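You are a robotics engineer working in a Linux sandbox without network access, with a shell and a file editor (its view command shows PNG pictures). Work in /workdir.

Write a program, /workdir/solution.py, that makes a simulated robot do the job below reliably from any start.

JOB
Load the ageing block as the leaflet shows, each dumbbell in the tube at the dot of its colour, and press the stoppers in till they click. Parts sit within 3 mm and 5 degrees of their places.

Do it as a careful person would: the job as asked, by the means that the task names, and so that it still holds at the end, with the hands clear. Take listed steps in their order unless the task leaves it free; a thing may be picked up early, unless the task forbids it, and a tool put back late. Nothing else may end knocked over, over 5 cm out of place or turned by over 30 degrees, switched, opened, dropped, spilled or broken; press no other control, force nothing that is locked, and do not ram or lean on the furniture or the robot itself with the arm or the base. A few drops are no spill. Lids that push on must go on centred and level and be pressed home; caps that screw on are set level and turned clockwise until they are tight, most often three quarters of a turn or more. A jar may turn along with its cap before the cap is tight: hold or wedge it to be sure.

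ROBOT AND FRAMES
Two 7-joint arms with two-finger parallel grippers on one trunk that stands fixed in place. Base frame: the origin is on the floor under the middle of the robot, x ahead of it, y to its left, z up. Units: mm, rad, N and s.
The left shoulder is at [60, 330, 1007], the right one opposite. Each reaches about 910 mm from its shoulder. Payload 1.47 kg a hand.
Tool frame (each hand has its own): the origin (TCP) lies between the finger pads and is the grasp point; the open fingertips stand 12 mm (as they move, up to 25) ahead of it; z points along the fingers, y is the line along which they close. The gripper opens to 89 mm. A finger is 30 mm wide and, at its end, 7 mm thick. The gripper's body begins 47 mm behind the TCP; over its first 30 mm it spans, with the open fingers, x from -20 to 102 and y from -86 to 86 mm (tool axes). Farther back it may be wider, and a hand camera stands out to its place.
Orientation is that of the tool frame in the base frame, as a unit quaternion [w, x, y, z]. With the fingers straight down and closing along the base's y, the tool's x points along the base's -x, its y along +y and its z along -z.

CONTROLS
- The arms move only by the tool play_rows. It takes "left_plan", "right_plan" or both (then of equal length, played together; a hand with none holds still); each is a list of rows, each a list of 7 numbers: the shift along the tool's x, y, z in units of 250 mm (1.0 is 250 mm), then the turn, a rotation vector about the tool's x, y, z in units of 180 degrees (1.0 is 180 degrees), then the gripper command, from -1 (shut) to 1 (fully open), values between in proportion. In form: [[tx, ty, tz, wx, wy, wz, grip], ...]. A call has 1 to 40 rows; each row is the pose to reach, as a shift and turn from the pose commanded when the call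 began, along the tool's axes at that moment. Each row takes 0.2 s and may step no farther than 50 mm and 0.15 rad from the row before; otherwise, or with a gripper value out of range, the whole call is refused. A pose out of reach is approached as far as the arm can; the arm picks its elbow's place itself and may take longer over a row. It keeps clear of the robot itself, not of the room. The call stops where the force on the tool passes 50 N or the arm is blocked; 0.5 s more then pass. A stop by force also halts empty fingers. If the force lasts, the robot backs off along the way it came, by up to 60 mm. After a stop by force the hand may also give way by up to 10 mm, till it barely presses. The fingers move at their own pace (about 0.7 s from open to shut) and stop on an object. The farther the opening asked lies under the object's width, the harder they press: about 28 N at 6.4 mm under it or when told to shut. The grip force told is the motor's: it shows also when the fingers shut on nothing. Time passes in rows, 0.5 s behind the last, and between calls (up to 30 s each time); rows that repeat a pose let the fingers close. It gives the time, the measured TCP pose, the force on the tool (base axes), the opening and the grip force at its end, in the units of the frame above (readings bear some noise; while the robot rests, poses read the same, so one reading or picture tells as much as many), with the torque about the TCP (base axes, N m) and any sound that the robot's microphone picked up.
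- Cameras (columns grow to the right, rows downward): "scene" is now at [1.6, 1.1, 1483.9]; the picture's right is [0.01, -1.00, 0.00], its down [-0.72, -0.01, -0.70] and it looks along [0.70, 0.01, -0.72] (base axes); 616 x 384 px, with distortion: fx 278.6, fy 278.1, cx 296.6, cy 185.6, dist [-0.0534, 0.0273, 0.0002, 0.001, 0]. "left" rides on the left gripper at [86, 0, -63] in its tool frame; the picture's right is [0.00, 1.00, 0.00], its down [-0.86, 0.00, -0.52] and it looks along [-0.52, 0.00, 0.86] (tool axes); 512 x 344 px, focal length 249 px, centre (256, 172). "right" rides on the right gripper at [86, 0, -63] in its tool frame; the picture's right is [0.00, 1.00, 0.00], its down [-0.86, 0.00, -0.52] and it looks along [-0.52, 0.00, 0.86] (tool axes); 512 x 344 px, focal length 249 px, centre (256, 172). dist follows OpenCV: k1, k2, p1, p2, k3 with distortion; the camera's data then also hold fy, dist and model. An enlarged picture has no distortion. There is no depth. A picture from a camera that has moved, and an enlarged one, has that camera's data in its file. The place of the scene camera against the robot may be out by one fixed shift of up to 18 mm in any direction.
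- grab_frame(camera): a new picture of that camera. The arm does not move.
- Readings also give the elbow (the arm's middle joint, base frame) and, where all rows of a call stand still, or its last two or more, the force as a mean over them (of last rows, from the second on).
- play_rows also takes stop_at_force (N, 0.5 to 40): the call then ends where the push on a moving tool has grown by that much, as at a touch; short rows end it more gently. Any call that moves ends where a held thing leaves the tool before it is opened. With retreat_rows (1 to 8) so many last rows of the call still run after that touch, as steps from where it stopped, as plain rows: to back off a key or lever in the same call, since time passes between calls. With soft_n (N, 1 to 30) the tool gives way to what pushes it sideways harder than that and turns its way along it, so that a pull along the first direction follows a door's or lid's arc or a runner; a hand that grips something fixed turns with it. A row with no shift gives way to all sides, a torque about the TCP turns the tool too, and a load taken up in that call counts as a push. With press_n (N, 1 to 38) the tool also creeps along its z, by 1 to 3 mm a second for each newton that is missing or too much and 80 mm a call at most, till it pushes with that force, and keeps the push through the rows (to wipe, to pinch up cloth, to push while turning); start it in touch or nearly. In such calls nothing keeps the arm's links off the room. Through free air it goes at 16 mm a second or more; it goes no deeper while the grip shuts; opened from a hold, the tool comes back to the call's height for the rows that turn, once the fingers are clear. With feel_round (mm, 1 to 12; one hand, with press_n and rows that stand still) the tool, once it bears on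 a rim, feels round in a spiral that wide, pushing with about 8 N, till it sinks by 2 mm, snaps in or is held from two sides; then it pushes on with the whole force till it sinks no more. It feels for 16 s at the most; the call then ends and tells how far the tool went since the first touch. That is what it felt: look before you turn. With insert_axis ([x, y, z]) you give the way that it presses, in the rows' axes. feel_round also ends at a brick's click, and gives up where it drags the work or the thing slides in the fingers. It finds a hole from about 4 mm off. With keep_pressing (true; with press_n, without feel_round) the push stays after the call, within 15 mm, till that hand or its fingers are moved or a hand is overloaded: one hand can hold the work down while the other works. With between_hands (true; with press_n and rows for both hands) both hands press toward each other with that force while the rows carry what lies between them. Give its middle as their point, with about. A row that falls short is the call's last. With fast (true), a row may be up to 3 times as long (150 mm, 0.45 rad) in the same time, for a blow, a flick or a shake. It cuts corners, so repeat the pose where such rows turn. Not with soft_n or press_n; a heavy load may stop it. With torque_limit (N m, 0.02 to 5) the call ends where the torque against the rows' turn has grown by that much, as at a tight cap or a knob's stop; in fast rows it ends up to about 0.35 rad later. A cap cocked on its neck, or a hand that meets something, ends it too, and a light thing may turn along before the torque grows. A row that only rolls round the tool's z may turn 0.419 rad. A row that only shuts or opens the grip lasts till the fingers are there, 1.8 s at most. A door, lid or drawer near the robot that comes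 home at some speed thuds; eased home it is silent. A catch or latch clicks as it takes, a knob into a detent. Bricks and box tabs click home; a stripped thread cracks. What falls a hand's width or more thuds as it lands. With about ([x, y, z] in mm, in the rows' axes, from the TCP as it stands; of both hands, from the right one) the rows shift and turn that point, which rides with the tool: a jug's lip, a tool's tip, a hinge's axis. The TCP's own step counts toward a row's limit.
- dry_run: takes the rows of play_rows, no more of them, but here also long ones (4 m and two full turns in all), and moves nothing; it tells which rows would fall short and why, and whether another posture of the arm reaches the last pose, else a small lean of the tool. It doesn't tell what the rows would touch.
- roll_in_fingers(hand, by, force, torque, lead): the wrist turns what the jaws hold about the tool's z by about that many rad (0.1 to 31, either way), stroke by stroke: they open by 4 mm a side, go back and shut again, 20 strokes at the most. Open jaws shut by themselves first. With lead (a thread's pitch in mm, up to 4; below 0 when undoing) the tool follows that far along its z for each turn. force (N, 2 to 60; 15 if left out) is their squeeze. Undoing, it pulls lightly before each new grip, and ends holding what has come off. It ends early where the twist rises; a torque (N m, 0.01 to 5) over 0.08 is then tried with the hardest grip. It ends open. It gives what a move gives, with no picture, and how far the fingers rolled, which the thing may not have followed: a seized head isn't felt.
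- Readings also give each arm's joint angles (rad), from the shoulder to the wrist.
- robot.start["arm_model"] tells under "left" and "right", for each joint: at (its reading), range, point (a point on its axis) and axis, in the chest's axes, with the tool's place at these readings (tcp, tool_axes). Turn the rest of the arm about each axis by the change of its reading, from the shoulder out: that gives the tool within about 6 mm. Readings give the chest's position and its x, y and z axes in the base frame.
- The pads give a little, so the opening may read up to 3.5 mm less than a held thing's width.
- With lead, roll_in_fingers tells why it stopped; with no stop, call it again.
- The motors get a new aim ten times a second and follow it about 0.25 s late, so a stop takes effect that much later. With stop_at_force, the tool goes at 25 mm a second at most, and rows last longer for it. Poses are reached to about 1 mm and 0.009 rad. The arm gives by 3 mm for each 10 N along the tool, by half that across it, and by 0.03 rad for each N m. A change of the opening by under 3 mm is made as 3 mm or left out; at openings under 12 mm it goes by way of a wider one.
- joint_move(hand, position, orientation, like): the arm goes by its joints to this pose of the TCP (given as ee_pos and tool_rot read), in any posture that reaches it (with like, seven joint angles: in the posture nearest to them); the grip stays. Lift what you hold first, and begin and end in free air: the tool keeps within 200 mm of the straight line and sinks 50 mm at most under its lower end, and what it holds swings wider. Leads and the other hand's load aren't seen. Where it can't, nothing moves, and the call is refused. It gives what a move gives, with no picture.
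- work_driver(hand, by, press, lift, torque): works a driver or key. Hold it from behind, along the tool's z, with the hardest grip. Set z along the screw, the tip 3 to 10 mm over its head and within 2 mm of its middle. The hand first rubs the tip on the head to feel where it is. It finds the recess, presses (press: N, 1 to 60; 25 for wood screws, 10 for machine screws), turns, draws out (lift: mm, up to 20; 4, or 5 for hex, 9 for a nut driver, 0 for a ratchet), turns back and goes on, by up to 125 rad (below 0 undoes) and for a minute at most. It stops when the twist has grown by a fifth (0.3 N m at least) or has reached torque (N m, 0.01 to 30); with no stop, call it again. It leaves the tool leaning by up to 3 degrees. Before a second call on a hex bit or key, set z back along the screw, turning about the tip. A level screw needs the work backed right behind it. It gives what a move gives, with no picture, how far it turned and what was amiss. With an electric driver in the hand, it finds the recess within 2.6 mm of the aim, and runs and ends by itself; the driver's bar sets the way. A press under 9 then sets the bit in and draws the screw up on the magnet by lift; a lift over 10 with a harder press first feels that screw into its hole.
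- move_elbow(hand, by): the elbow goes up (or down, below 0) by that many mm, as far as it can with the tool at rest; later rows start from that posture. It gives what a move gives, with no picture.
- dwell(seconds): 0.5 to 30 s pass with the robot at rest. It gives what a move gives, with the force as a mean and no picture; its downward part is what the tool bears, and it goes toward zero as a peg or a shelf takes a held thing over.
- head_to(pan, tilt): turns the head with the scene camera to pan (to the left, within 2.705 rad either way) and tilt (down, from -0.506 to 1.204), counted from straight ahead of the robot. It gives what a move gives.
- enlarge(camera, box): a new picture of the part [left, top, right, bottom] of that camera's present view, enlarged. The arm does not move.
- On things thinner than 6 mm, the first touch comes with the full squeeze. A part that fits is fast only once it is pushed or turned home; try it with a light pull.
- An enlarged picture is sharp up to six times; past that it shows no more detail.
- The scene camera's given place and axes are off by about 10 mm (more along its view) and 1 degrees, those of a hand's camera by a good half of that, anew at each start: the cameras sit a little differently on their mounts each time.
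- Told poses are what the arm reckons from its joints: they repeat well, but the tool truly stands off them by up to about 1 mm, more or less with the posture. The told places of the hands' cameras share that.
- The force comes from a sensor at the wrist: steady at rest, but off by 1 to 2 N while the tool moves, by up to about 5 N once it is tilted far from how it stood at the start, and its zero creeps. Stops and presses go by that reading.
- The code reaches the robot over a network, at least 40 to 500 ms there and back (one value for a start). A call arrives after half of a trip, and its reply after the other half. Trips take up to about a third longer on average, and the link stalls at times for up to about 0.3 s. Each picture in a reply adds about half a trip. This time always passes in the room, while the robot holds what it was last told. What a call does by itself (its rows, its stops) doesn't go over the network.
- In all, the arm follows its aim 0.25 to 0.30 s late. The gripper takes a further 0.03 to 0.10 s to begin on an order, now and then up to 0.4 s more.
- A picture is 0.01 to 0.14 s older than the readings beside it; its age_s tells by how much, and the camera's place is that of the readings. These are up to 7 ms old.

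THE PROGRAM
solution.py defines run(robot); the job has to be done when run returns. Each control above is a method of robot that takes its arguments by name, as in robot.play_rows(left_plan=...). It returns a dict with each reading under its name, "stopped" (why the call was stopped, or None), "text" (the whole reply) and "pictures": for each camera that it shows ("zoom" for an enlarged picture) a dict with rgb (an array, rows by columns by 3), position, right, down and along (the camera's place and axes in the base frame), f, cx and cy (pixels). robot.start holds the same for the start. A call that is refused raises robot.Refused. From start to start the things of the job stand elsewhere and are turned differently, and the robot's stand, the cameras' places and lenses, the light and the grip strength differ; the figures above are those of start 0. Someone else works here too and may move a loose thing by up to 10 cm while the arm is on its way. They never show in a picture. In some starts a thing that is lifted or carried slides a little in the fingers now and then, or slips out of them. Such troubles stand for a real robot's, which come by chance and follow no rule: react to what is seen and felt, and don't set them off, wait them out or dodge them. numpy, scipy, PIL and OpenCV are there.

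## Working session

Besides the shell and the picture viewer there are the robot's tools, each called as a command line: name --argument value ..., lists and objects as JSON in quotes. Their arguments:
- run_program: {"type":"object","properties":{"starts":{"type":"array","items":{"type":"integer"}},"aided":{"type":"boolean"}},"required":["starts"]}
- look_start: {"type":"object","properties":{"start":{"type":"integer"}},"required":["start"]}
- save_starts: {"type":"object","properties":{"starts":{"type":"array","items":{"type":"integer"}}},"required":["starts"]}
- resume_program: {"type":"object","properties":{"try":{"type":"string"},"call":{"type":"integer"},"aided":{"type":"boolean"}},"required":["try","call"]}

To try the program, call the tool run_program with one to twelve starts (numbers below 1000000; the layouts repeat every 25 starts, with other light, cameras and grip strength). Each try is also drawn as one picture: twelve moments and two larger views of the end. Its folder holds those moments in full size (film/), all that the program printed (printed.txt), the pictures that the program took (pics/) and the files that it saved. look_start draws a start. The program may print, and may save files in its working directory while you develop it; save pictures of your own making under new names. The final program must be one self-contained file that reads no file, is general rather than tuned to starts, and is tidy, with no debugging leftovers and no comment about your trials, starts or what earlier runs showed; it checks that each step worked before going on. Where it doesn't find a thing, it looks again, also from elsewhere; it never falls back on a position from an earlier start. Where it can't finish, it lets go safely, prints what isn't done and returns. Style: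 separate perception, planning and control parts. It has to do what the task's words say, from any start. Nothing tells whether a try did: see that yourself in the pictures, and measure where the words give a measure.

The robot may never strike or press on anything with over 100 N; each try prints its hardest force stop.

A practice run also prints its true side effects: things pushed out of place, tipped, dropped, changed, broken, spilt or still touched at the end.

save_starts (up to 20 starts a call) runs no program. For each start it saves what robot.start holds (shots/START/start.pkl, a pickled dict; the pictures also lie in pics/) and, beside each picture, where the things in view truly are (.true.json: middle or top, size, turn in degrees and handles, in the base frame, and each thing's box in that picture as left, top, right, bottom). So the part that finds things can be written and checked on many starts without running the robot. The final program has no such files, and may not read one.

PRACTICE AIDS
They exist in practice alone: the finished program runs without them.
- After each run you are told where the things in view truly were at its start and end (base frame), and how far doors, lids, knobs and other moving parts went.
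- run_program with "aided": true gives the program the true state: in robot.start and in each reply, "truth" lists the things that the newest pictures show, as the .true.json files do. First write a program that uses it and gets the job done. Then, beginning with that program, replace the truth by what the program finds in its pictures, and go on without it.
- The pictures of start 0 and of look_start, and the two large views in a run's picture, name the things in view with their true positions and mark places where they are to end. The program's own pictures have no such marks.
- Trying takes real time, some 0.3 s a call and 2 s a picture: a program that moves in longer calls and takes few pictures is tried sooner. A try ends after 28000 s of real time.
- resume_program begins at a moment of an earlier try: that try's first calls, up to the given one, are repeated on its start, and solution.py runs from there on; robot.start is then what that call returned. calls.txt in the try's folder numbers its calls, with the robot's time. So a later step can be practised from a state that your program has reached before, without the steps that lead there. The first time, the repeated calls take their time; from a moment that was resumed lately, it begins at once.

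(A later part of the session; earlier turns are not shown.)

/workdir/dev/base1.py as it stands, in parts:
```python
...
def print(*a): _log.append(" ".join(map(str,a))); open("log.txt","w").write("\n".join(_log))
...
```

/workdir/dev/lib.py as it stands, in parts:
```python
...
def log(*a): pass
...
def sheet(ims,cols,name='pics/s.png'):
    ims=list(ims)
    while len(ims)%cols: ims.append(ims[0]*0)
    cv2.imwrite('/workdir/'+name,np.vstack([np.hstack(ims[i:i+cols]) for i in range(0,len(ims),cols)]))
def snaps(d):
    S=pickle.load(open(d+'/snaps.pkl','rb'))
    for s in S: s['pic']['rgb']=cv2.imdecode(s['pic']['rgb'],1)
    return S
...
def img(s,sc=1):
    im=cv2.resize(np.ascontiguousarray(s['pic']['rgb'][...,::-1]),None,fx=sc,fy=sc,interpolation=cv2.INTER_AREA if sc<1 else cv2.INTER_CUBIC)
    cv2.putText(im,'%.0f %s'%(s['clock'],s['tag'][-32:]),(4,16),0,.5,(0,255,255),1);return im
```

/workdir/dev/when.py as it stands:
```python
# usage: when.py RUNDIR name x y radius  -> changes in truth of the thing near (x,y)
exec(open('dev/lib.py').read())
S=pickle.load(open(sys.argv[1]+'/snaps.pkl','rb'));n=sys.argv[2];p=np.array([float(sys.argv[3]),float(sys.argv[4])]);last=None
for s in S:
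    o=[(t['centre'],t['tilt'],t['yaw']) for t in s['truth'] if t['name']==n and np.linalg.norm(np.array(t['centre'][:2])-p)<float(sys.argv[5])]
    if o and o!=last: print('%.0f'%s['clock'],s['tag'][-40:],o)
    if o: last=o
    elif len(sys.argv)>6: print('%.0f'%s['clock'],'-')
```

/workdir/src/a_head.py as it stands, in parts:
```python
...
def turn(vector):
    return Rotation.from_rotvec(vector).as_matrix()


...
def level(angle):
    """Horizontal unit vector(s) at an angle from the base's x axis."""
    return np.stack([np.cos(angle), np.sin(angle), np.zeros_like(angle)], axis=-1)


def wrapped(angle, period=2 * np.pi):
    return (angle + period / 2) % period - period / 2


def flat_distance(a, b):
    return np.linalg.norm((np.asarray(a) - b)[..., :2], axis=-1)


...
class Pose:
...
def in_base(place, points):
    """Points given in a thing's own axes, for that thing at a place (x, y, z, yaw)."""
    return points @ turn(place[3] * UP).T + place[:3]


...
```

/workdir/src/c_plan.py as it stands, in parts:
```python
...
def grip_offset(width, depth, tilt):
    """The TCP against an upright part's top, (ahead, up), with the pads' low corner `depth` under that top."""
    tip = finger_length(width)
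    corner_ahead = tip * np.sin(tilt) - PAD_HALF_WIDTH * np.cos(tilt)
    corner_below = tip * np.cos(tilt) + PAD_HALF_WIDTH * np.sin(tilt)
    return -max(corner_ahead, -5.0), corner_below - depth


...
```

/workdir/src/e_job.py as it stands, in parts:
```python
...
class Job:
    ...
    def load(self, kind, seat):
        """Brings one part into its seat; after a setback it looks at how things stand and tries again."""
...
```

```bash
cd /workdir; cut -c1-330 runs/027_start51/log.txt | grep -v TXT | head -40; grep TXT runs/027_start51/log.txt | tail -1 | cut -c1-1100; python3 - <<'E'
import pickle,glob
f=sorted(glob.glob('/workdir/shots/*/start.pkl'))[0];s=pickle.load(open(f,'rb'));print(f)
for side in ('left','right'):
    m=s['arm_model'][side];print(side,{k:v for k,v in m.items() if k!='joints'})
    for j in m.get('joints',[]): print(j)
E
```

```text
  21.6 0 right 40 True [True, True, True] [ 1.1 -0.2 -0.6  2.2 -0.6  0.5  0.7] [ 1.1  0.  -0.7  2.2 -0.4  0.3  0.6] [ 1.1  0.5 -0.5  1.5 -0.2  0.5  0.6]
  43.8 0 right 40 True [True, True, True] [ 2.6 -0.5 -2.1  1.7 -0.7  0.6  0.3] [ 2.6 -0.5 -2.1  1.7 -0.7  0.6  0.4] [ 3.1 -1.1 -1.7  1.2 -1.5  1.1  0.6]
  67.1    SHORT [ 648.1  -14.4 1044.2] [3.063, -1.229, -1.607, 1.714, -2.573, 2.019, 1.752]
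  67.1 0 left 80 False [False, False, False] [ 1.2 -1.3 -1.3  2.6 -2.6  0.4  1.5] [ 1.6 -1.3 -1.4  2.4 -2.7  0.5  1.5] [ 3.1 -1.2 -1.6  1.7 -2.6  2.   1.8]
  68.3    SHORT [ 641.5  -15.4 1045.6] [3.061, -1.318, -1.539, 1.738, -2.679, 2.08, 1.686]
  89.4    SHORT [ 581.4  155.  1096.6] [3.058, -0.974, -1.6, 1.234, -1.098, 1.196, 0.197]
  89.4 0 right 31 False [True, True, False] [ 2.4 -0.9 -1.7  1.2 -0.5  1.3 -0.8] [ 2.4 -0.9 -1.7  1.2 -0.5  1.3 -0.8] [ 3.1 -1.  -1.6  1.2 -1.1  1.2  0.2]
 112.4 0 right 80 True [True, True, True] [ 0.8  0.5 -1.1  2.1 -0.8 -1.   0.9] [ 0.8  0.5 -1.1  2.1 -0.8 -1.1  0.9] [-0.1  1.6  1.9  0.9 -0.8  0.7 -1. ]
 137.6 0 left 68 True [True, True, True] [ 0.5 -0.1 -0.6  2.5 -0.9 -0.6  0.5] [ 0.4  0.  -0.6  2.4 -0.8 -0.6  0.5] [ 1.6  1.2 -1.4  1.4  0.   0.8  1.3]
 163.8 1 right 40 True [True, True, True] [-0.1 -0.2  0.5  2.2 -0.3  0.4  0.5] [-0.1  0.   0.5  2.2 -0.5  0.3  0.7] [ 0.4  0.6  0.5  1.4 -0.9  0.7  1. ]
 187.7 1 right 40 True [True, True, True] [ 0.1  0.3  0.2  1.7 -0.   0.5 -0.1] [ 0.1  0.3  0.2  1.7 -0.   0.4 -0.1] [ 0.5  0.6  0.2  1.3 -0.3  0.6  0.2]
 214.3    SHORT [ 635.6   77.3 1043.8] [3.063, -1.075, -1.822, 1.766, 0.677, -1.653, -1.236]
 214.3 1 left 80 False [False, True, False] [ 1.3 -0.8 -1.2  2.9  0.1 -0.8 -0.9] [ 1.8 -0.8 -1.6  2.6  0.1 -0.8 -0.9] [ 3.1 -1.1 -1.8  1.8  0.7 -1.7 -1.2]
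 215.4    SHORT [ 615.9   76.4 1047.8] [3.06, -0.993, -1.857, 1.848, 0.745, -1.655, -1.159]
 240.7 1 right 31 True [True, True, True] [ 0.   0.4  0.1  1.2  0.5  1.3 -1.3] [ 0.   0.4  0.1  1.2  0.5  1.3 -1.3] [ 0.7  0.5  0.1  1.1  0.   0.9 -0.2]
 263.9 1 right 80 True [True, True, True] [ 0.4  0.  -0.3  2.1  2.4  0.5 -2.5] [ 0.4  0.  -0.3  2.1  2.4  0.4 -2.5] [ 0.5  1.  -0.2  0.8  1.7  1.1 -1.7]
 289.4 1 left 68 True [True, True, True] [ 1.5 -0.6 -1.1  2.6  0.6 -0.5 -1.1] [ 1.7 -0.6 -1.3  2.5  0.5 -0.5 -1. ] [ 1.6  1.4 -1.7  1.4  0.5  0.9  1.1]
 315.3    SHORT [ 613.9  258.4 1044.2] [2.042, -0.311, -2.026, 2.562, -0.342, -0.895, -0.122]
 317.9    SHORT [ 635.7   77.7 1043.9] [3.056, -1.072, -1.819, 1.773, 0.679, -1.648, -1.237]
 317.9 2 left 80 False [True, True, False] [ 1.3 -0.8 -1.2  2.9  0.1 -0.8 -0.8] [ 1.8 -0.8 -1.6  2.6  0.1 -0.8 -0.8] [ 2.  -0.3 -2.   2.6 -0.3 -0.9 -0.1] [ 3.1 -1.1 -1.8  1.8  0.7 -1.6 -1.2]
 319.0    SHORT [ 616.6   76.9 1048.5] [3.061, -0.993, -1.855, 1.841, 0.75, -1.655, -1.164]
 341.8    SHORT [ 675.4 -222.9 1093.6] [0.466, 0.002, -0.34, 2.094, 2.389, 0.464, -2.501]
 346.1 2 right 80 True [True, True, True] [ 0.5  0.  -0.3  2.1  2.4  0.4 -2.5] [ 0.5  0.  -0.3  2.1  2.4  0.5 -2.5] [ 0.5  0.  -0.3  2.1  2.4  0.5 -2.5] [ 0.5  1.  -0.2  0.8  1.7  1.1 -1.7]
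 370.2    SHORT [ 618.4  256.1 1047.4] [1.548, -0.197, -1.566, 2.505, -0.492, -0.529, 0.117]
 373.6 2 left 68 True [True, True, True] [ 1.5 -0.6 -1.1  2.6  0.6 -0.5 -1.1] [ 1.7 -0.7 -1.3  2.5  0.6 -0.5 -1.1] [ 1.5 -0.2 -1.6  2.5 -0.5 -0.5  0.1] [ 1.6  1.3 -1.6  1.4  0.3  0.9  1.1]
 317.9 TXT every row is in reach || left hand would fall short: row 9, 10, 11, 12, 13, 14, 15 (row 9: joint 1, 6 at its end (1 is at the shoulder); short by 11.0 mm and 0.035 rad; another posture of the arm reaches the last pose) || ['left hand out of reach, approached as far as the arm can: row 7 (row 7: joint 1, 6 at its end (1 is at the shoulder); short by 23.0 mm and 0.07 rad)']
/workdir/shots/0/start.pkl
left {'at': [-0.47665, -0.27192, -0.37298, 1.87728, -0.09809, 1.51983, 2.31291], 'range': [[-3.05433, 3.05433], [-2.02458, 2.05949], [-3.05433, 3.05433], [-0.05236, 3.15905], [-3.05433, 3.05433], [-1.65806, 3.10669], [-3.05433, 3.05433]], 'point': [[60.0, 330.0, 0.0], [60.0, 330.0, 0.0], [-9.9, 293.9, 282.2], [23.1, 332.5, 295.4], [250.6, 593.4, 354.5], [250.6, 593.4, 354.5], [301.7, 649.5, 257.5]], 'axis': [[0.0, 0.0, -1.0], [-0.4588, 0.8886, 0.0], [0.2387, 0.1232, -0.9632], [-0.7391, 0.6665, -0.0979], [-0.6726, -0.7382, 0.0521], [-0.7392, 0.6735, -0.0001], [0.0007, 0.001, 1.0]], 'slides': [False, False, False, False, False, False, False], 'tcp': [301.6, 649.3, 107.7], 'tool_axes': [[-1.0, -0.0032, 0.0007], [-0.0032, 1.0, -0.001], [-0.0007, -0.001, -1.0]]}
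right {'at': [-0.88279, -0.22497, 0.25534, 1.71444, 0.05445, 1.64515, 2.51066], 'range': [[-3.05433, 3.05433], [-2.02458, 2.05949], [-3.05433, 3.05433], [-0.05236, 3.15905], [-3.05433, 3.05433], [-1.65806, 3.10669], [-3.05433, 3.05433]], 'point': [[60.0, -330.0, 0.0], [60.0, -330.0, 0.0], [18.5, -279.5, 285.6], [60.2, -309.4, 296.9], [334.3, -503.5, 399.5], [334.3, -503.5, 399.5], [395.6, -548.4, 302.5]], 'axis': [[0.0, 0.0, 1.0], [0.7725, 0.635, 0.0], [-0.1416, 0.1723, 0.9748], [0.5911, 0.8046, -0.0563], [0.8062, -0.587, 0.0741], [0.5888, 0.8083, -0.002], [-0.0013, -0.0015, -1.0]], 'slides': [False, False, False, False, False, False, False], 'tcp': [395.4, -548.6, 152.7], 'tool_axes': [[-1.0, -0.0014, 0.0013], [-0.0014, 1.0, -0.0015], [-0.0013, -0.0015, -1.0]]}
```

```bash
cd /workdir; for d in runs/02[05]*; do echo "== $d"; awk '/ thermometer 0 (left|right)/{p=1} p{print} /placed thermometer/{p=0}' $d/log.txt | grep -v "track" | cut -c9-110 | head -9; done 2>/dev/null | cut -c1-110 | head -120
```

```text
== runs/020_start30
hermometer 0 right t40 h15>65 c1 w36 z1085
 locate thermometer [0.01 0.79 0.  ] 1.12 0.68
 held insert [ 1.91 -2.44 -2.38] 3 w 35.3
 insert [0. 0. 0.] 4 0.6 [-1.7  2.3  1.5]
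 locate thermometer [-1.13  2.55  0.  ] 0.94 1.00
 placed thermometer 0 (array([ 1.67, -1.02, -1.17]), 2, 70)
== runs/020_start34
hermometer 0 right t40 h20>60 c1 w36 z1085
 locate thermometer [ 0.21 -1.64  0.  ] 1.16 0.73
 held insert [ 0.2   3.02 -2.08] 3 w 35.5
 insert [0. 0. 0.] 4 42.8 [ 0.7 -0.5  0.9]
 insert [0. 0. 0.] 8 42.7 [ 0.8 -0.2  0.7]
 insert [2. 0. 0.] 4 0.9 [ 0.9 -0.7  2.1]
 locate thermometer [ 1.96 -0.9   0.  ] 0.91 1.00
 placed thermometer 0 (array([ 1.81,  1.61, -0.63]), 2, 27)
== runs/025_start50
hermometer 0 right t80 h25>80 c14 w36 z1085
! SETBACK thermometer 0 the tray isn't where it was
 see block [655.76 165.85 830.63   5.97] 0.94 0.83 [0.11 0.12]
 locate thermometer [ 1.03 -1.76  0.  ] 0.13 0.07
 see tray [ 629.59 -136.65  830.63    4.92] 0.81 0.74 [-0.05  0.59]
 locate thermometer [-0.25 -1.66  0.  ] 1.15 0.72
hermometer 0 right t80 h25>80 c14 w36 z1085
! SETBACK thermometer 0 the tray isn't where it was
 see block [655.66 166.05 830.63   5.97] 0.95 0.83 [0.12 0.12]
== runs/025_start51
hermometer 0 right t40 h20>15 c1 w36 z1085
 locate thermometer [ 1.44 -2.31  0.  ] 1.21 0.70
  SHORT [ 577.1  136.8 1101.2] [3.061, -0.897, -1.571, 1.421, -1.534, 1.351, 1.14]
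 held insert [-0.87  1.22  0.12] 1 w 35.9
 insert [0. 0. 0.] 4 -0.1 [-0.1 -0.3 -1.2]
! SETBACK thermometer 0 the arm fell short
 see block [657.32 159.27 830.14   2.8 ] 0.95 0.85 [0.09 0.05]
 locate thermometer [0.2  5.27 0.  ] 0.14 0.08
 see tray [ 667.86 -157.24  830.14    5.07] 0.95 0.77 [-0.03  0.61]
== runs/025_start52
hermometer 0 right t68 h20>85 c5 w36 z1085
 locate thermometer [-0.06 -1.03  0.  ] 1.02 0.68
 held insert [-0.26 -1.68 -0.46] 0 w 35.8
 insert [0. 0. 0.] 4 -0.7 [-0.4 -0.8 -0.2]
 locate thermometer [-0.02 -0.01  0.  ] 1.08 0.72
 placed thermometer 0 (array([ 0.51, -1.05, -1.92]), 0, 1)
== runs/025_start53
hermometer 0 right t31 h5>0 c0 w36 z1085
 locate thermometer [ 0.12 -1.56  0.  ] 1.00 1.00
 held insert [-2.06  2.3  -1.8 ] 3 w 36.0
 insert [0. 0. 0.] 4 0.7 [-0.3 -2.1  2.8]
 locate thermometer [-0.07 -2.15  0.  ] 1.00 1.00
 placed thermometer 0 (array([-1.51,  1.51, -0.52]), 2, -71)
== runs/025_start54
hermometer 0 right t55 h10>80 c3 w36 z1085
 locate thermometer [ 1.46 -0.54  0.  ] 1.05 0.92
 held insert [ 0.25  0.42 -1.58] 2 w 35.5
 insert [0. 0. 0.] 4 0.1 [ 1.9 -0.6  1.3]
 locate thermometer [1.14 2.16 0.  ] 1.02 0.75
 placed thermometer 0 (array([ 1.58,  0.81, -0.8 ]), 2, 56)
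== runs/025_start56
hermometer 0 right t31 h5>25 c0 w36 z1085
 locate thermometer [-0.25  0.02  0.  ] 0.91 0.58
 held insert [ 1.9   1.48 -1.6 ] 1 w 36.0
 insert [0. 0. 0.] 4 1.0 [-0.4  0.1  2.4]
 locate thermometer [-1.73 -1.64  0.  ] 1.00 0.70
 placed thermometer 0 (array([ 1.17, -0.18, -0.9 ]), 2, 71)
== runs/025_start57
hermometer 0 right t31 h15>55 c0 w36 z1085
 locate thermometer [-2.53 -1.1   0.  ] 0.97 1.00
 held insert [ 0.85  2.26 -2.2 ] 1 w 36.0
 insert [0. 0. 0.] 4 0.4 [ 0.4 -2.1  0.4]
 locate thermometer [-0.25  1.68  0.  ] 0.87 1.00
 placed thermometer 0 (array([ 0.68, -0.28, -1.06]), 2, 49)
== runs/025_start58
hermometer 0 left t48 h-40>-20 c1 w36 z1085
 locate thermometer [-0.29 -1.83  0.  ] 1.17 0.72
 held insert [ 0.48  1.89 -2.51] 4 w 36.0
 insert [0. 0. 0.] 4 42.9 [3.2 1.1 3.3]
 insert [0. 0. 0.] 8 42.8 [3.7 0.9 3.6]
 insert [2. 0. 0.] 4 42.6 [3.2 0.7 3.3]
 insert [2. 0. 0.] 8 42.4 [3.3 0.7 3.1]
 insert [1.   1.73 0.  ] 4 42.3 [3.4 1.4 3.2]
 insert [1.   1.73 0.  ] 8 41.9 [3.2 1.1 3.3]
== runs/025_start60
hermometer 0 right t40 h15>70 c1 w36 z1085
 locate thermometer [ 0.16 -1.3   0.  ] 1.18 0.72
 held insert [-0.87  1.83 -1.78] 3 w 36.1
 insert [0. 0. 0.] 4 42.1 [0.1 0.4 0.5]
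 insert [0. 0. 0.] 8 42.1 [0.2 0.3 0.9]
 insert [2. 0. 0.] 4 0.8 [ 3.  -0.1  1.6]
 locate thermometer [ 2.25 -1.65  0.  ] 0.87 0.58
 placed thermometer 0 (array([ 2.34,  1.89, -1.85]), 3, 34)
== runs/025_start61
hermometer 0 right t31 h10>35 c0 w36 z1085
 locate thermometer [-0.56 -0.61  0.  ] 0.96 1.00
 held insert [-0.04 -0.35 -1.1 ] 3 w 35.6
 insert [0. 0. 0.] 4 -0.0 [ 1.3 -2.4  0.4]
 locate thermometer [ 0.4  -1.11  0.  ] 0.99 0.60
 placed thermometer 0 (array([ 0.56, -1.28, -0.9 ]), 2, 90)
```

```bash
cd /workdir; python3 - <<'E'
import glob,re,numpy as np
T=[];F=[]
for f in glob.glob('runs/02*/log.txt'):
    L=open(f).read().split('\n')
    for a,b in zip(L,L[1:]):
        m=re.match(r' *[\d.]+   dumbbell \[(.*?)\] \[(.*?)\] ([\d.]+)',a)
        if m and 'looked' in b:
            own=np.array(m.group(1).split(),float);off=np.array(m.group(2).split(),float)
            (F if 'TRUE None' in b else T).append((round(np.linalg.norm(own),2),round(float(m.group(3))),round(np.linalg.norm(off),1),f[9:16],own.tolist()))
print(len(T),sorted(T)[:8]);print(len(F),sorted(F)[-12:]);print(np.percentile([t[1] for t in T],[0,5,50,95,100]))
E
```

```text
108 [(np.float64(0.17), 37, np.float64(1.6), 'start51', [-0.1, 0.14, -0.03]), (np.float64(0.17), 37, np.float64(1.6), 'start51', [-0.1, 0.14, -0.03]), (np.float64(0.18), 36, np.float64(0.5), 'start53', [-0.1, 0.14, -0.04]), (np.float64(0.18), 37, np.float64(0.6), 'start53', [-0.1, 0.14, -0.04]), (np.float64(0.18), 37, np.float64(1.0), 'start52', [-0.11, 0.14, -0.03]), (np.float64(0.18), 38, np.float64(1.8), 'start61', [-0.1, 0.14, -0.04]), (np.float64(0.18), 39, np.float64(1.8), 'start61', [-0.1, 0.15, -0.04]), (np.float64(0.18), 40, np.float64(0.8), 'start30', [-0.1, 0.15, -0.04])]
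30 [(np.float64(0.09), 71, np.float64(7.5), 'start54', [0.07, -0.01, -0.06]), (np.float64(0.1), 62, np.float64(7.8), 'start54', [0.08, -0.01, -0.06]), (np.float64(0.11), 68, np.float64(7.9), 'start54', [0.08, -0.01, -0.07]), (np.float64(0.11), 69, np.float64(7.9), 'start54', [0.08, -0.01, -0.07]), (np.float64(0.11), 70, np.float64(7.8), 'start54', [0.08, -0.01, -0.07]), (np.float64(0.11), 71, np.float64(7.5), 'start54', [0.08, -0.01, -0.07]), (np.float64(0.11), 71, np.float64(7.6), 'start54', [0.08, -0.01, -0.07]), (np.float64(0.11), 71, np.float64(7.7), 'start54', [0.08, -0.01, -0.07]), (np.float64(0.11), 71, np.float64(7.7), 'start54', [0.08, -0.01, -0.07]), (np.float64(0.11), 73, np.float64(7.6), 'start54', [0.08, -0.01, -0.07]), (np.float64(0.11), 75, np.float64(7.3), 'start54', [0.08, -0.01, -0.07]), (np.float64(0.11), 75, np.float64(7.5), 'start54', [0.08, -0.01, -0.07])]
[ 36.   36.   39.   90.6 102. ]
```

```bash
cd /workdir; python3 - <<'E'
import glob,re,numpy as np,pickle
for f in sorted(glob.glob('runs/02[05]*/log.txt')):
    S=pickle.load(open(f[:-7]+'snaps.pkl','rb'))
    for a in open(f):
        m=re.match(r' *([\d.]+)   locate (.*?) \[(.*?)\] ([-\d.]+) ([\d.]+)',a)
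        if m and 0.62<float(m.group(4))+float(m.group(5))<1.08:
            s=[s for s in S if abs(s['clock']-float(m.group(1)))<0.06]
            print(f[13:16],a.strip(),s[-1]['tag'][6:] if s else '')
E
grep -h track runs/025*/log.txt | awk '{split($(NF-1),a,"/"); if (a[1]<0.36 || a[1]<a[2]-0.02) print $3,$(NF-1),$NF}' | sort | uniq -c | tr '\n' ';'
```

```text
t34 1042.7   locate stopper [-4.63 -3.14  0.  ] 0.33 0.35 stop/locate
t50 681.2   locate stopper [-0.18  6.35  0.  ] 0.32 0.34 stop/locate
t50 1213.5   locate vent pipe [ 1.71 -0.26  0.  ] 0.41 0.28 vent/locate
t51 284.4   locate tube [ 0.04 -0.06  0.  ] 0.66 0.39 tube/pick/locate
t51 924.2   locate stopper [-3.13 -4.57  0.  ] 0.36 0.33 stop/locate
t51 1262.1   locate stopper [-2.12 -2.06  0.  ] 0.30 0.38 stop/locate
t51 1351.0   locate stopper [-3.93  0.53  0.  ] 0.31 0.33 stop/locate
t51 1736.9   locate vent pipe [-0.36  0.69  0.  ] 0.36 0.42 vent/locate
t51 1836.0   locate vent pipe [-0.63  0.4   0.  ] 0.36 0.43 vent/locate
t51 1980.8   locate vent pipe [-0.35  0.4   0.  ] 0.37 0.42 vent/locate
t56 777.4   locate stopper [ 3.7  -2.83  0.  ] 0.31 0.33 stop/locate
t57 627.8   locate stopper [5.3  1.07 0.  ] 0.36 0.35 stop/locate
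t58 2007.3   locate thermometer [-1.87  0.01  0.  ] 0.49 0.15 ther/locate
t60 780.6   locate stopper [-5.4   2.53  0.  ] 0.28 0.39 stop/locate
t61 2391.8   locate vent pipe [-0.23 -0.34  0.  ] 0.45 0.33 vent/pick/locate
t61 2407.3   locate vent pipe [-1.77  0.65  0.  ] 0.43 0.35 vent/locate
t61 2429.1   locate vent pipe [ 1.7 -1.4  0. ] 0.42 0.36 vent/find_part/locate
t61 2429.1   locate vent pipe [-0.09  0.38  0.  ] 0.54 0.50 vent/find_part/locate
t61 2518.7   locate vent pipe [-1.94  0.67  0.  ] 0.44 0.36 vent/locate
t61 2619.8   locate vent pipe [-1.96  0.48  0.  ] 0.42 0.31 vent/locate
t61 2725.3   locate vent pipe [-1.86  0.87  0.  ] 0.46 0.31 vent/locate
t61 3301.3   locate vent pipe [-2.56  1.1   0.  ] 0.37 0.35 vent/locate
t61 3515.0   locate vent pipe [-2.73  1.28  0.  ] 0.37 0.26 vent/locate
      1 block 0.19/0.19 0.20;      1 block 0.21/0.21 0.21;      1 block 0.21/0.21 0.22;      1 block 0.22/0.22 0.23;      1 block 0.25/0.25 0.25;      2 block 0.27/0.27 0.25;      1 block 0.28/0.28 0.24;      1 block 0.28/0.28 0.26;      1 block 0.28/0.28 0.28;      1 block 0.30/0.30 0.27;      1 block 0.30/0.30 0.38;      1 block 0.31/0.31 0.26;      1 block 0.31/0.31 0.28;      1 block 0.33/0.33 0.29;      1 block 0.33/0.33 0.36;      1 block 0.34/0.34 0.30;      1 block 0.34/0.34 0.37;      1 tray 0.25/0.30 0.27;      1 tray 0.28/0.28 0.21;      1 tray 0.29/0.29 0.22;      2 tray 0.29/0.31 0.24;      1 tray 0.30/0.30 0.24;      1 tray 0.30/0.30 0.25;      1 tray 0.31/0.31 0.24;      1 tray 0.34/0.34 0.30;      2 tray 0.35/0.35 0.28;      1 tray 0.35/0.35 0.36;      1 tray 0.35/0.35 0.37;      1 tray 0.95/0.98 0.79;
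```

```bash
cd /workdir; cat > /tmp/v.py <<'E'
exec(open('dev/lib.py').read())
ims=[]
for r,ts in (('61',[2391.8,2407.3,2429.1]),('51',[1736.9]),('50',[1213.5])):
    S=snaps('runs/025_start'+r)
    for t in ts: ims+=[img(s,.75) for s in S if abs(s['clock']-t)<.06 and 'locate' in s['tag']][:2]
sheet(ims[:8],4)
E
python3 /tmp/v.py; awk '$1>2375 && $1<2470' runs/025_start61/log.txt | cut -c1-130
```

```text
2378.7 vent pipe 0 left t48 h-30>-20 c1 w7 z1047
2385.6   track tray [ 0.8  -2.66  0.   -0.  ] 0.84/0.84 0.73
2391.8   locate vent pipe [-0.23 -0.34  0.  ] 0.45 0.33
2394.7 !! SETBACK vent pipe 1 it isn't where it was
2401.5   see block [667.41 150.74 830.4    3.48] 0.90 0.82 [0.2  0.22]
2407.3   track block [-0.13 -0.05  0.    0.  ] 0.84/0.84 0.73
2407.3   locate vent pipe [-1.77  0.65  0.  ] 0.43 0.35
2422.2   see tray [ 677.48 -212.78  830.4     4.6 ] 0.88 0.72 [0.   0.64]
2429.1   locate vent pipe [ 1.7 -1.4  0. ] 0.42 0.36
2429.1   locate vent pipe [-71.39 -89.14   0.  ] 0.72 0.43
2429.1   locate vent pipe [-0.09  0.38  0.  ] 0.54 0.50
2437.8 vent pipe 1 right t48 h20>35 c1 w7 z1047
2442.6   track tray [-0.35  0.2   0.   -0.  ] 0.63/0.63 0.46
2448.0   locate vent pipe [-0.05  0.69  0.  ] 1.30 0.89
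```

View /workdir/pics/s.png

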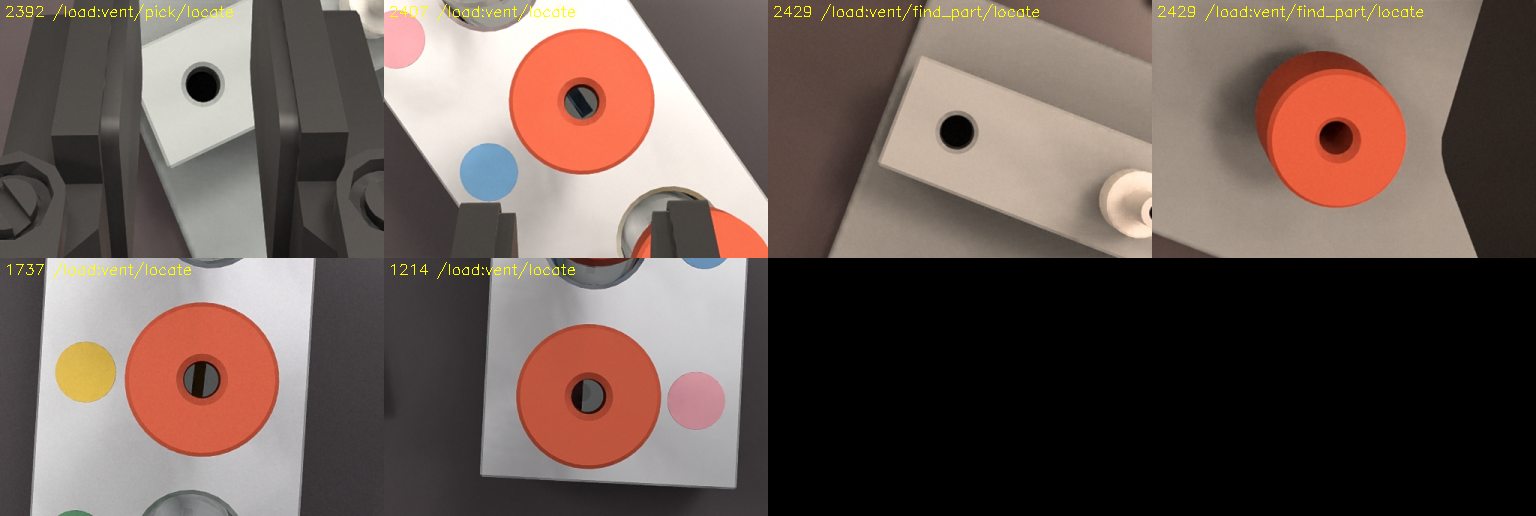

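```bash
cd /workdir; grep -n -E "vent pipe [0-9] (left|right)|SHORT|STOPPED|SETBACK|insert \[" runs/025_start61/log.txt | awk -F: '$1<330' | grep -A4 "vent pipe 0 " | cut -c1-150 | head -40; python3 dev/when.py runs/025_start61 "vent pipe" 730 -130 60 | cut -c1-200 | head -20
```

```text
81: 646.1 vent pipe 0 right t40 h20>35 c0 w7 z1047
84: 681.4    SHORT [ 664.8  137.6 1058.5] [3.06, -1.114, -1.6, 1.239, -1.534, 1.108, 0.649]
86: 689.3   held insert [-0.68 -2.72 -0.26] 0 w 6.8
87: 700.2   insert [0. 0. 0.] 4 0.3 [-0.5 -0.6 -0.8]
88: 706.0 !! SETBACK stand the arm fell short
92: 725.8 vent pipe 0 right t40 h20>35 c0 w7 z1047
95: 759.0    SHORT [ 664.8  138.6 1059. ] [3.061, -1.119, -1.595, 1.237, -1.538, 1.11, 0.653]
97: 766.9   held insert [-1.38 -2.72 -0.26] 0 w 6.8
98: 776.0   insert [0. 0. 0.] 4 28.9 [-0.7  0.3  0. ]
99: 777.9   insert [0. 0. 0.] 8 28.8 [-1.   0.2  0.1]
--
105: 813.5 vent pipe 0 right t40 h20>35 c0 w7 z1047
108: 846.8    SHORT [ 663.3  139.9 1058.1] [3.061, -1.108, -1.609, 1.241, -1.522, 1.098, 0.646]
110: 854.8   held insert [-0.98 -2.21 -0.56] 1 w 6.8
111: 864.0   insert [0. 0. 0.] 4 29.2 [-0.6  0.2 -0.1]
112: 865.9   insert [0. 0. 0.] 8 29.2 [-0.5  0.1  0.1]
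--
118: 898.6 vent pipe 0 right t40 h20>35 c0 w7 z1047
121: 931.7    SHORT [ 664.2  138.1 1057.5] [3.06, -1.112, -1.606, 1.237, -1.524, 1.105, 0.646]
123: 939.6   held insert [-1.38 -2.42  0.14] 0 w 6.8
124: 950.2   insert [0. 0. 0.] 4 -0.2 [-0.4 -1.  -0.1]
125: 955.8 !! SETBACK stand the arm fell short
129: 975.8 vent pipe 0 right t40 h20>35 c0 w7 z1047
132:1008.1    SHORT [ 664.7  138.2 1058.5] [3.06, -1.129, -1.581, 1.239, -1.553, 1.121, 0.654]
134:1016.0   held insert [-0.88 -2.12  0.04] 1 w 6.8
135:1025.2   insert [0. 0. 0.] 4 28.7 [-0.6 -0.4  0.3]
136:1027.0   insert [0. 0. 0.] 8 28.6 [-0.6 -0.2  0.3]
--
143:1063.4 vent pipe 0 right t40 h20>35 c0 w7 z1047
146:1097.1    SHORT [ 665.   138.4 1058.6] [3.056, -1.127, -1.585, 1.246, -1.56, 1.114, 0.661]
148:1104.8   held insert [-0.19 -2.41  0.14] 1 w 6.8
149:1114.0   insert [0. 0. 0.] 4 28.4 [-0.1 -0.4  0.3]
150:1115.9   insert [0. 0. 0.] 8 28.3 [-0.2 -0.2  0.5]
--
179:1253.2 vent pipe 0 right t40 h20>35 c0 w7 z1047
189:1336.0   held insert [-1.19 -0.51  0.64] 0 w 6.8
190:1347.0   insert [0. 0. 0.] 4 -0.5 [-0.5 -0.4 -0.2]
194:1377.5 vent pipe 0 right t40 h20>35 c0 w7 z1047
203:1448.6    SHORT [ 664.9  139.4 1052.1] [3.06, -1.173, -1.539, 1.243, -1.602, 1.145, 0.637]
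205:1456.5   held insert [-1.08 -2.33  0.64] 0 w 6.8
10  [([732.0, -134.0, 873.0], 0, -97.0), ([727.0, -178.0, 873.0], 0, -97.0)]
689 /load:dumb/stand_up/put_back/follow [([732.0, -135.0, 921.0], 0, -98.0), ([727.0, -178.0, 873.0], 0, -97.0)]
719 load:dumb/stand_up/look_into_tube/follow [([731.0, -133.0, 873.0], 0, -98.0), ([726.0, -178.0, 873.0], 0, -97.0)]
767 /load:dumb/stand_up/put_back/follow [([731.0, -134.0, 920.0], 0, -98.0), ([726.0, -178.0, 873.0], 0, -97.0)]
806 load:dumb/stand_up/look_into_tube/follow [([732.0, -133.0, 873.0], 0, -95.0), ([726.0, -177.0, 873.0], 0, -97.0)]
855 /load:dumb/stand_up/put_back/follow [([732.0, -133.0, 920.0], 1, -96.0), ([726.0, -177.0, 873.0], 0, -97.0)]
892 load:dumb/stand_up/look_into_tube/follow [([732.0, -132.0, 873.0], 0, -95.0), ([726.0, -176.0, 873.0], 0, -97.0)]
940 /load:dumb/stand_up/put_back/follow [([732.0, -133.0, 921.0], 0, -96.0), ([726.0, -176.0, 873.0], 0, -97.0)]
969 load:dumb/stand_up/look_into_tube/follow [([731.0, -131.0, 873.0], 0, -96.0), ([726.0, -176.0, 873.0], 0, -97.0)]
1016 /load:dumb/stand_up/put_back/follow [([732.0, -131.0, 920.0], 1, -96.0), ([726.0, -175.0, 873.0], 0, -97.0)]
1056 load:dumb/stand_up/look_into_tube/follow [([732.0, -129.0, 873.0], 0, -96.0), ([726.0, -174.0, 873.0], 0, -97.0)]
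1105 /load:dumb/stand_up/put_back/follow [([733.0, -130.0, 921.0], 1, -96.0), ([726.0, -173.0, 873.0], 0, -97.0)]
1245 load:dumb/stand_up/look_into_tube/follow [([731.0, -130.0, 873.0], 0, -69.0), ([725.0, -173.0, 873.0], 0, -97.0)]
1336 /load:dumb/stand_up/put_back/follow [([731.0, -130.0, 922.0], 0, -69.0), ([725.0, -173.0, 873.0], 0, -97.0)]
1370 load:dumb/stand_up/look_into_tube/follow [([730.0, -129.0, 873.0], 0, -69.0), ([725.0, -173.0, 873.0], 0, -97.0)]
1456 /load:dumb/stand_up/put_back/follow [([729.0, -129.0, 922.0], 0, -69.0), ([725.0, -173.0, 873.0], 0, -97.0)]
1598 load:dumb/stand_up/look_into_tube/follow [([725.0, -173.0, 873.0], 0, -97.0)]
2483 /load:vent/put_back/follow [([725.0, -174.0, 921.0], 1, -97.0)]
2513 /load:vent/find [([725.0, -173.0, 873.0], 0, -97.0)]
2585 /load:vent/put_back/follow [([725.0, -174.0, 921.0], 0, -97.0)]
```

```bash
cd /workdir; awk '$1>1375 && $1<1600' runs/025_start61/log.txt | cut -c1-110 | head -60; python3 dev/when.py runs/025_start61 "vent pipe" 730 -130 250 | tail -1 | cut -c1-300; grep -E "cal |see tray" runs/025_start61/log.txt | head -4
```

```text
1377.5 vent pipe 0 right t40 h20>35 c0 w7 z1047
1383.6   track tray [-0.26  0.16  0.   -0.  ] 0.74/0.74 0.57
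1389.6   locate vent pipe [-0.18  1.13  0.  ] 1.23 0.96
1413.3   track block [-2.04  1.42  0.    0.  ] 0.91/0.91 0.77
1437.2   touch [ 0.6  -0.45 -0.84] [ 0.22 -0.2   3.71]
1437.2      touch [668.0, 138.0, 879.0] 8 -161.0
1441.6   drawn [-2.2   6.99  0.  ] [-2.2   6.95 -0.64] [ 0.07 -0.05  4.13]
1441.6      drawn [666.0, 142.0, 879.0] 2 -161.0
1444.2      lifted [666.0, 144.0, 880.0] 2 -161.0
1448.6    SHORT [ 664.9  139.4 1052.1] [3.06, -1.173, -1.539, 1.243, -1.602, 1.145, 0.637]
1456.5   track tray [-0.15  5.83  0.    0.01] 0.39/0.39 0.36
1456.5   held insert [-1.08 -2.33  0.64] 0 w 6.8
1465.5   insert [0. 0. 0.] 4 28.4 [-0.2 -0.3  0.4]
1467.4   insert [0. 0. 0.] 8 28.4 [-0.2 -0.1  0.5]
1475.3   insert [2. 0. 0.] 4 28.5 [ 0.1 -0.2  0.7]
1477.2   insert [2. 0. 0.] 8 28.5 [-0.1 -0.2  0.7]
1485.2   insert [1.   1.73 0.  ] 4 28.4 [-0.5 -0.2  0.6]
1487.2   insert [1.   1.73 0.  ] 8 28.4 [-0.5 -0.2  0.4]
1495.2   insert [-1.    1.73  0.  ] 4 28.6 [-0.2 -0.2  0.5]
1497.0   insert [-1.    1.73  0.  ] 8 28.5 [-0.2 -0.3  0.7]
1504.8   insert [-2.  0.  0.] 4 28.2 [-0.4 -0.5  0.6]
1506.6   insert [-2.  0.  0.] 8 28.2 [-0.3 -0.5  0.7]
1514.5   insert [-1.   -1.73  0.  ] 4 28.3 [-0.1 -0.4  0.7]
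1516.4   insert [-1.   -1.73  0.  ] 8 28.3 [ 0.  -0.3  0.3]
1524.4   insert [ 1.   -1.73  0.  ] 4 28.4 [-0.2 -0.3  1. ]
1526.3   insert [ 1.   -1.73  0.  ] 8 28.3 [-0.1 -0.1  0.8]
1534.1   insert [4. 0. 0.] 4 28.3 [-0.1 -0.4  0.3]
1536.0   insert [4. 0. 0.] 8 28.3 [-0.4 -0.4  0.6]
1540.4   insert [2.   3.46 0.  ] 4 28.2 [-0.3 -0.3  0.5]
1542.2   insert [2.   3.46 0.  ] 8 28.1 [-0.2  0.   0.6]
1550.1   insert [-2.    3.46  0.  ] 4 28.1 [-0.1 -0.2  0.8]
1552.0   insert [-2.    3.46  0.  ] 8 28.1 [-0.5 -0.1  0.9]
1559.8   insert [-4.  0.  0.] 4 28.2 [-0.3 -0.4  0.6]
1561.7   insert [-4.  0.  0.] 8 28.2 [-0.4 -0.4  0.7]
1568.5   insert [-2.   -3.46  0.  ] 4 28.2 [-0.6 -0.5  0.9]
1570.4   insert [-2.   -3.46  0.  ] 8 28.2 [-0.2 -0.8  0.9]
1578.2   insert [ 2.   -3.46  0.  ] 4 28.1 [-0.5 -0.5  0.9]
1580.1   insert [ 2.   -3.46  0.  ] 8 27.7 [-0.2 -0.4  0.8]
1598.2   track block [ 2.21 -1.35  0.   -0.  ] 1.20/1.20 0.95
1598.2   dumbbell [ 0.31  0.14 -0.45] [-1.    2.33  0.  ] 38.5625
1598.2   looked 2 (array([-1.  ,  2.33,  0.  ]), array([0., 0., 0.])) TRUE (array([-2.27,  1.41,  0.6 ]), 2, 0
1598.2   placed dumbbell 2 (array([-2.27,  1.41,  0.6 ]), 2, 0)
3610 closing [([791.0, -159.0, 838.0], 90, -31.0), ([721.0, -169.0, 873.0], 0, -89.0), ([717.0, -214.0, 873.0], 0, -96.0), ([713.0, -257.0, 873.0], 0, -95.0)]
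  61.5 cal left 9 [-1.94  6.24 -8.83] [-3.7   4.37  9.03] [667.4  150.85 829.92   3.48] 0.09
 111.7 cal right 9 [ 0.36 -0.75  3.44] [-3.38  6.81  8.64] [666.5  151.77 830.88   3.48] 0.10
 118.1   see tray [ 677.85 -216.92  830.4     4.58] 0.88 0.79 [0.04 0.66]
 125.1   see tray [ 678.13 -217.31  830.4     4.58] 1.08 0.83 [0.11 0.66]
```

```bash
cd /workdir; python3 - <<'E'
import glob,re,numpy as np,pickle
for f in sorted(glob.glob('runs/02[05]*/log.txt')):
    S=pickle.load(open(f[:-7]+'snaps.pkl','rb'));yaw=S[-1]['places']['block'][3];c,s=np.cos(yaw),np.sin(yaw);R=np.array([[c,s],[-s,c]])
    seq={}
    for a in open(f):
        m=re.match(r' *([\d.]+)   looked (\d) \(array\(\[(.*?)\]\), array\(\[(.*?)\]\)\) TRUE \(array\(\[(.*?)\]\), (\d+)',a)
        if m:
            o,l,t=[np.array(m.group(k).split(','),float) for k in (3,4,5)]
            seq.setdefault(m.group(2),[]).append(('L' if l.any() else 'U',R@o[:2],R@t[:2],m.group(6)))
    print(f[14:16],' | '.join('%s%s %.1f,%.1f (%.1f)'%(v[0][0] if v[0][0]=='L' else ' ',v[-1][0],*v[-1][1],np.hypot(*v[-1][1])) for v in seq.values()))
E
```

```text
30 LU -0.8,-0.3 (0.8) |  U -2.0,0.8 (2.1) |  U -0.8,1.2 (1.5) |  U -0.3,-0.7 (0.7)
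34 LU -0.1,0.3 (0.3) |  U 1.5,0.2 (1.5) |  U 0.7,2.2 (2.3) | LU 1.3,-0.7 (1.5)
50 LU -0.9,0.7 (1.1) |  U 0.6,2.2 (2.3) |  U -1.3,0.3 (1.3) |  U -1.2,2.2 (2.5)
51  U -0.1,-1.3 (1.3) | LU 0.3,0.5 (0.6) | LU 0.9,-0.5 (1.0) |  U -0.1,-1.6 (1.6)
52 LU -0.6,-0.8 (1.0) |  U -0.1,-0.5 (0.5) |  U -0.3,0.7 (0.8) |  U 0.3,0.1 (0.3)
53 LU -1.0,0.4 (1.1) | LU -2.8,0.0 (2.8) |  U -0.6,-0.2 (0.6)
54  U -0.5,2.2 (2.2) |  U 0.8,0.1 (0.8)
56 LU -0.2,0.4 (0.5) |  U 0.7,-0.6 (1.0) |  U 3.3,0.8 (3.4) |  U 0.9,0.3 (1.0)
57  U 0.0,-0.1 (0.1) |  U -1.4,0.8 (1.6) |  U -1.1,1.0 (1.5) |  U 0.7,-0.4 (0.8)
58  U 3.0,-0.4 (3.0) | LU 0.1,0.3 (0.3) | LU 1.1,0.2 (1.1)
60  U 2.2,-1.1 (2.5) |  U 1.0,0.3 (1.0) |  U -0.5,0.3 (0.6) |  U -0.3,0.5 (0.6)
61  U -1.6,0.6 (1.7) |  U -1.6,0.1 (1.6) | LU 0.2,-2.5 (2.5) |  U -1.8,-0.5 (1.8)
```

```bash
cd /workdir; cat > /tmp/b.py <<'E'
exec(open('dev/lib.py').read())
import re
rows=[]
for d in sorted(glob.glob('runs/02[05]*')):
    S=pickle.load(open(d+'/snaps.pkl','rb'))
    U={}
    for a in open(d+'/log.txt'):
        m=re.match(r' *([\d.]+)   looked (\d) \(array\(\[(.*?)\]\), array\(\[(.*?)\]\)\) TRUE \(array\(\[(.*?)\]\), (\d+)',a)
        if m: U[round(float(m.group(1)))]=[np.array(m.group(k).split(','),float) for k in (3,4,5)]
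    for i,s in enumerate(S):
        if s['tag']=='/load:dumb/follow' and 'look_into' in S[i+1]['tag'] and round(S[i+1]['clock']) in U:
            o,l,t=U[round(S[i+1]['clock'])]
            P=Pose(*s['pose']);tilt=np.arccos(-P.axes[2,2]);a,u=grip_offset(12.3,8,tilt);c=P.position-a*level(P.heading)-(u+37.5)*UP
            near=lambda T,n,c:min([x for x in T if x['name']==n],key=lambda x:flat_distance(x['centre'],c))
            h=near(s['truth'],'small dumbbell',c);pl=S[i+1]['places']['block'];seats=in_base(pl,HOLES);s1=seats[flat_distance(seats,c).argmin()]
            p=near(S[i+1]['truth'],'small dumbbell',c);tube=near(S[i+1]['truth'],'ageing tube',c)
            R=turn(pl[3]*UP);b=(np.array(p['centre'])-(s1+np.array(h['centre'])-c))@R
            if not l.any(): rows.append(np.r_[b[:2],(o@R)[:2],((o@R)-b)[:2]]);print(d[-2:],'t%.0f'%np.degrees(tilt),'lean',h['tilt'],'bounce',b[:2],'seen',(o@R)[:2],'vs tube',((np.array(p['centre'])-tube['centre'])@R)[:2],'hd',round(np.degrees(wrapped(P.heading-pl[3]))))
print(np.std(rows,0),np.mean(rows,0))
E
python3 /tmp/b.py
```

```text
30 t31 lean 0 bounce [-0.08  0.52] seen [-2.08  0.74] vs tube [-0.91  1.09] hd 90
30 t31 lean 1 bounce [0.26 0.67] seen [-0.72  1.22] vs tube [0.09 1.  ] hd 90
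30 t31 lean 1 bounce [ 0.69 -0.69] seen [-0.3  -0.67] vs tube [-0.09 -1.  ] hd 90
34 t31 lean 0 bounce [ 0.29 -0.64] seen [1.53 0.19] vs tube [1.   0.01] hd 90
34 t31 lean 0 bounce [-0.08  1.84] seen [0.87 2.17] vs tube [-0.01  2.  ] hd 90
50 t31 lean 1 bounce [1.1  0.32] seen [0.49 2.35] vs tube [1.3  2.51] hd 90
50 t31 lean 1 bounce [ 0.25 -0.46] seen [-1.26  0.5 ] vs tube [0. 0.] hd 90
50 t31 lean 0 bounce [1.44 0.42] seen [-1.24  2.26] vs tube [-0.91  2.86] hd 89
51 t31 lean 0 bounce [-1.41 -0.88] seen [-0.11 -1.32] vs tube [-0.29 -2.22] hd 180
51 t31 lean 1 bounce [-0.81 -0.57] seen [-0.12 -1.58] vs tube [-0.61 -1.27] hd -90
52 t48 lean 0 bounce [ 0.48 -0.37] seen [-0.13 -0.52] vs tube [0. 0.] hd 90
52 t31 lean 1 bounce [-0.49  0.51] seen [-0.27  0.75] vs tube [0. 0.] hd 90
52 t31 lean 1 bounce [-0.24  0.93] seen [ 0.33 -0.06] vs tube [0. 0.] hd 90
53 t31 lean 1 bounce [-0.11 -0.31] seen [-0.52 -0.12] vs tube [0. 0.] hd 90
54 t48 lean 0 bounce [0.47 1.68] seen [-0.72  2.23] vs tube [-0.32  1.38] hd 90
54 t31 lean 1 bounce [ 0.53 -0.38] seen [0.74 0.12] vs tube [ 0.85 -0.53] hd 90
56 t31 lean 0 bounce [-0.1   0.04] seen [ 0.76 -0.62] vs tube [ 0.6  -1.28] hd 90
56 t31 lean 1 bounce [2.48 0.98] seen [3.3 0.8] vs tube [2.91 2.13] hd 90
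56 t31 lean 1 bounce [ 0.83 -0.09] seen [1.05 0.36] vs tube [ 0.94 -0.34] hd 90
57 t31 lean 1 bounce [-1.34 -0.16] seen [-0.12 -0.14] vs tube [0. 0.] hd 90
57 t31 lean 1 bounce [-0.58  0.21] seen [-1.43  0.76] vs tube [-1.23  0.7 ] hd 90
57 t31 lean 1 bounce [-0.71  1.28] seen [-1.07  1.02] vs tube [-1.49  1.67] hd 90
57 t31 lean 1 bounce [ 1.3  -0.58] seen [ 0.73 -0.39] vs tube [0.96 0.26] hd 90
58 t40 lean 1 bounce [2.   0.32] seen [ 3.1  -0.47] vs tube [2.79 0.45] hd -90
60 t31 lean 1 bounce [ 1.99 -0.96] seen [ 2.18 -1.08] vs tube [ 1.82 -1.3 ] hd 90
60 t31 lean 1 bounce [0.29 0.22] seen [0.94 0.33] vs tube [0. 0.] hd 90
60 t31 lean 1 bounce [0.48 0.02] seen [-0.51  0.44] vs tube [-0.99  0.16] hd 90
60 t31 lean 1 bounce [-1.08  0.18] seen [-0.17  1.13] vs tube [-0.83  1.14] hd 90
61 t40 lean 1 bounce [-1.31  1.24] seen [-1.56  0.71] vs tube [-1.89  0.67] hd 90
61 t31 lean 1 bounce [-1.16  1.37] seen [-1.68  0.26] vs tube [-2.83  1.  ] hd 90
61 t31 lean 1 bounce [-1.18 -0.21] seen [-1.77 -0.52] vs tube [-2.22 -0.27] hd 90
[1.02 0.74 1.31 1.   0.99 0.72] [ 0.14  0.21  0.01  0.35 -0.13  0.14]
```

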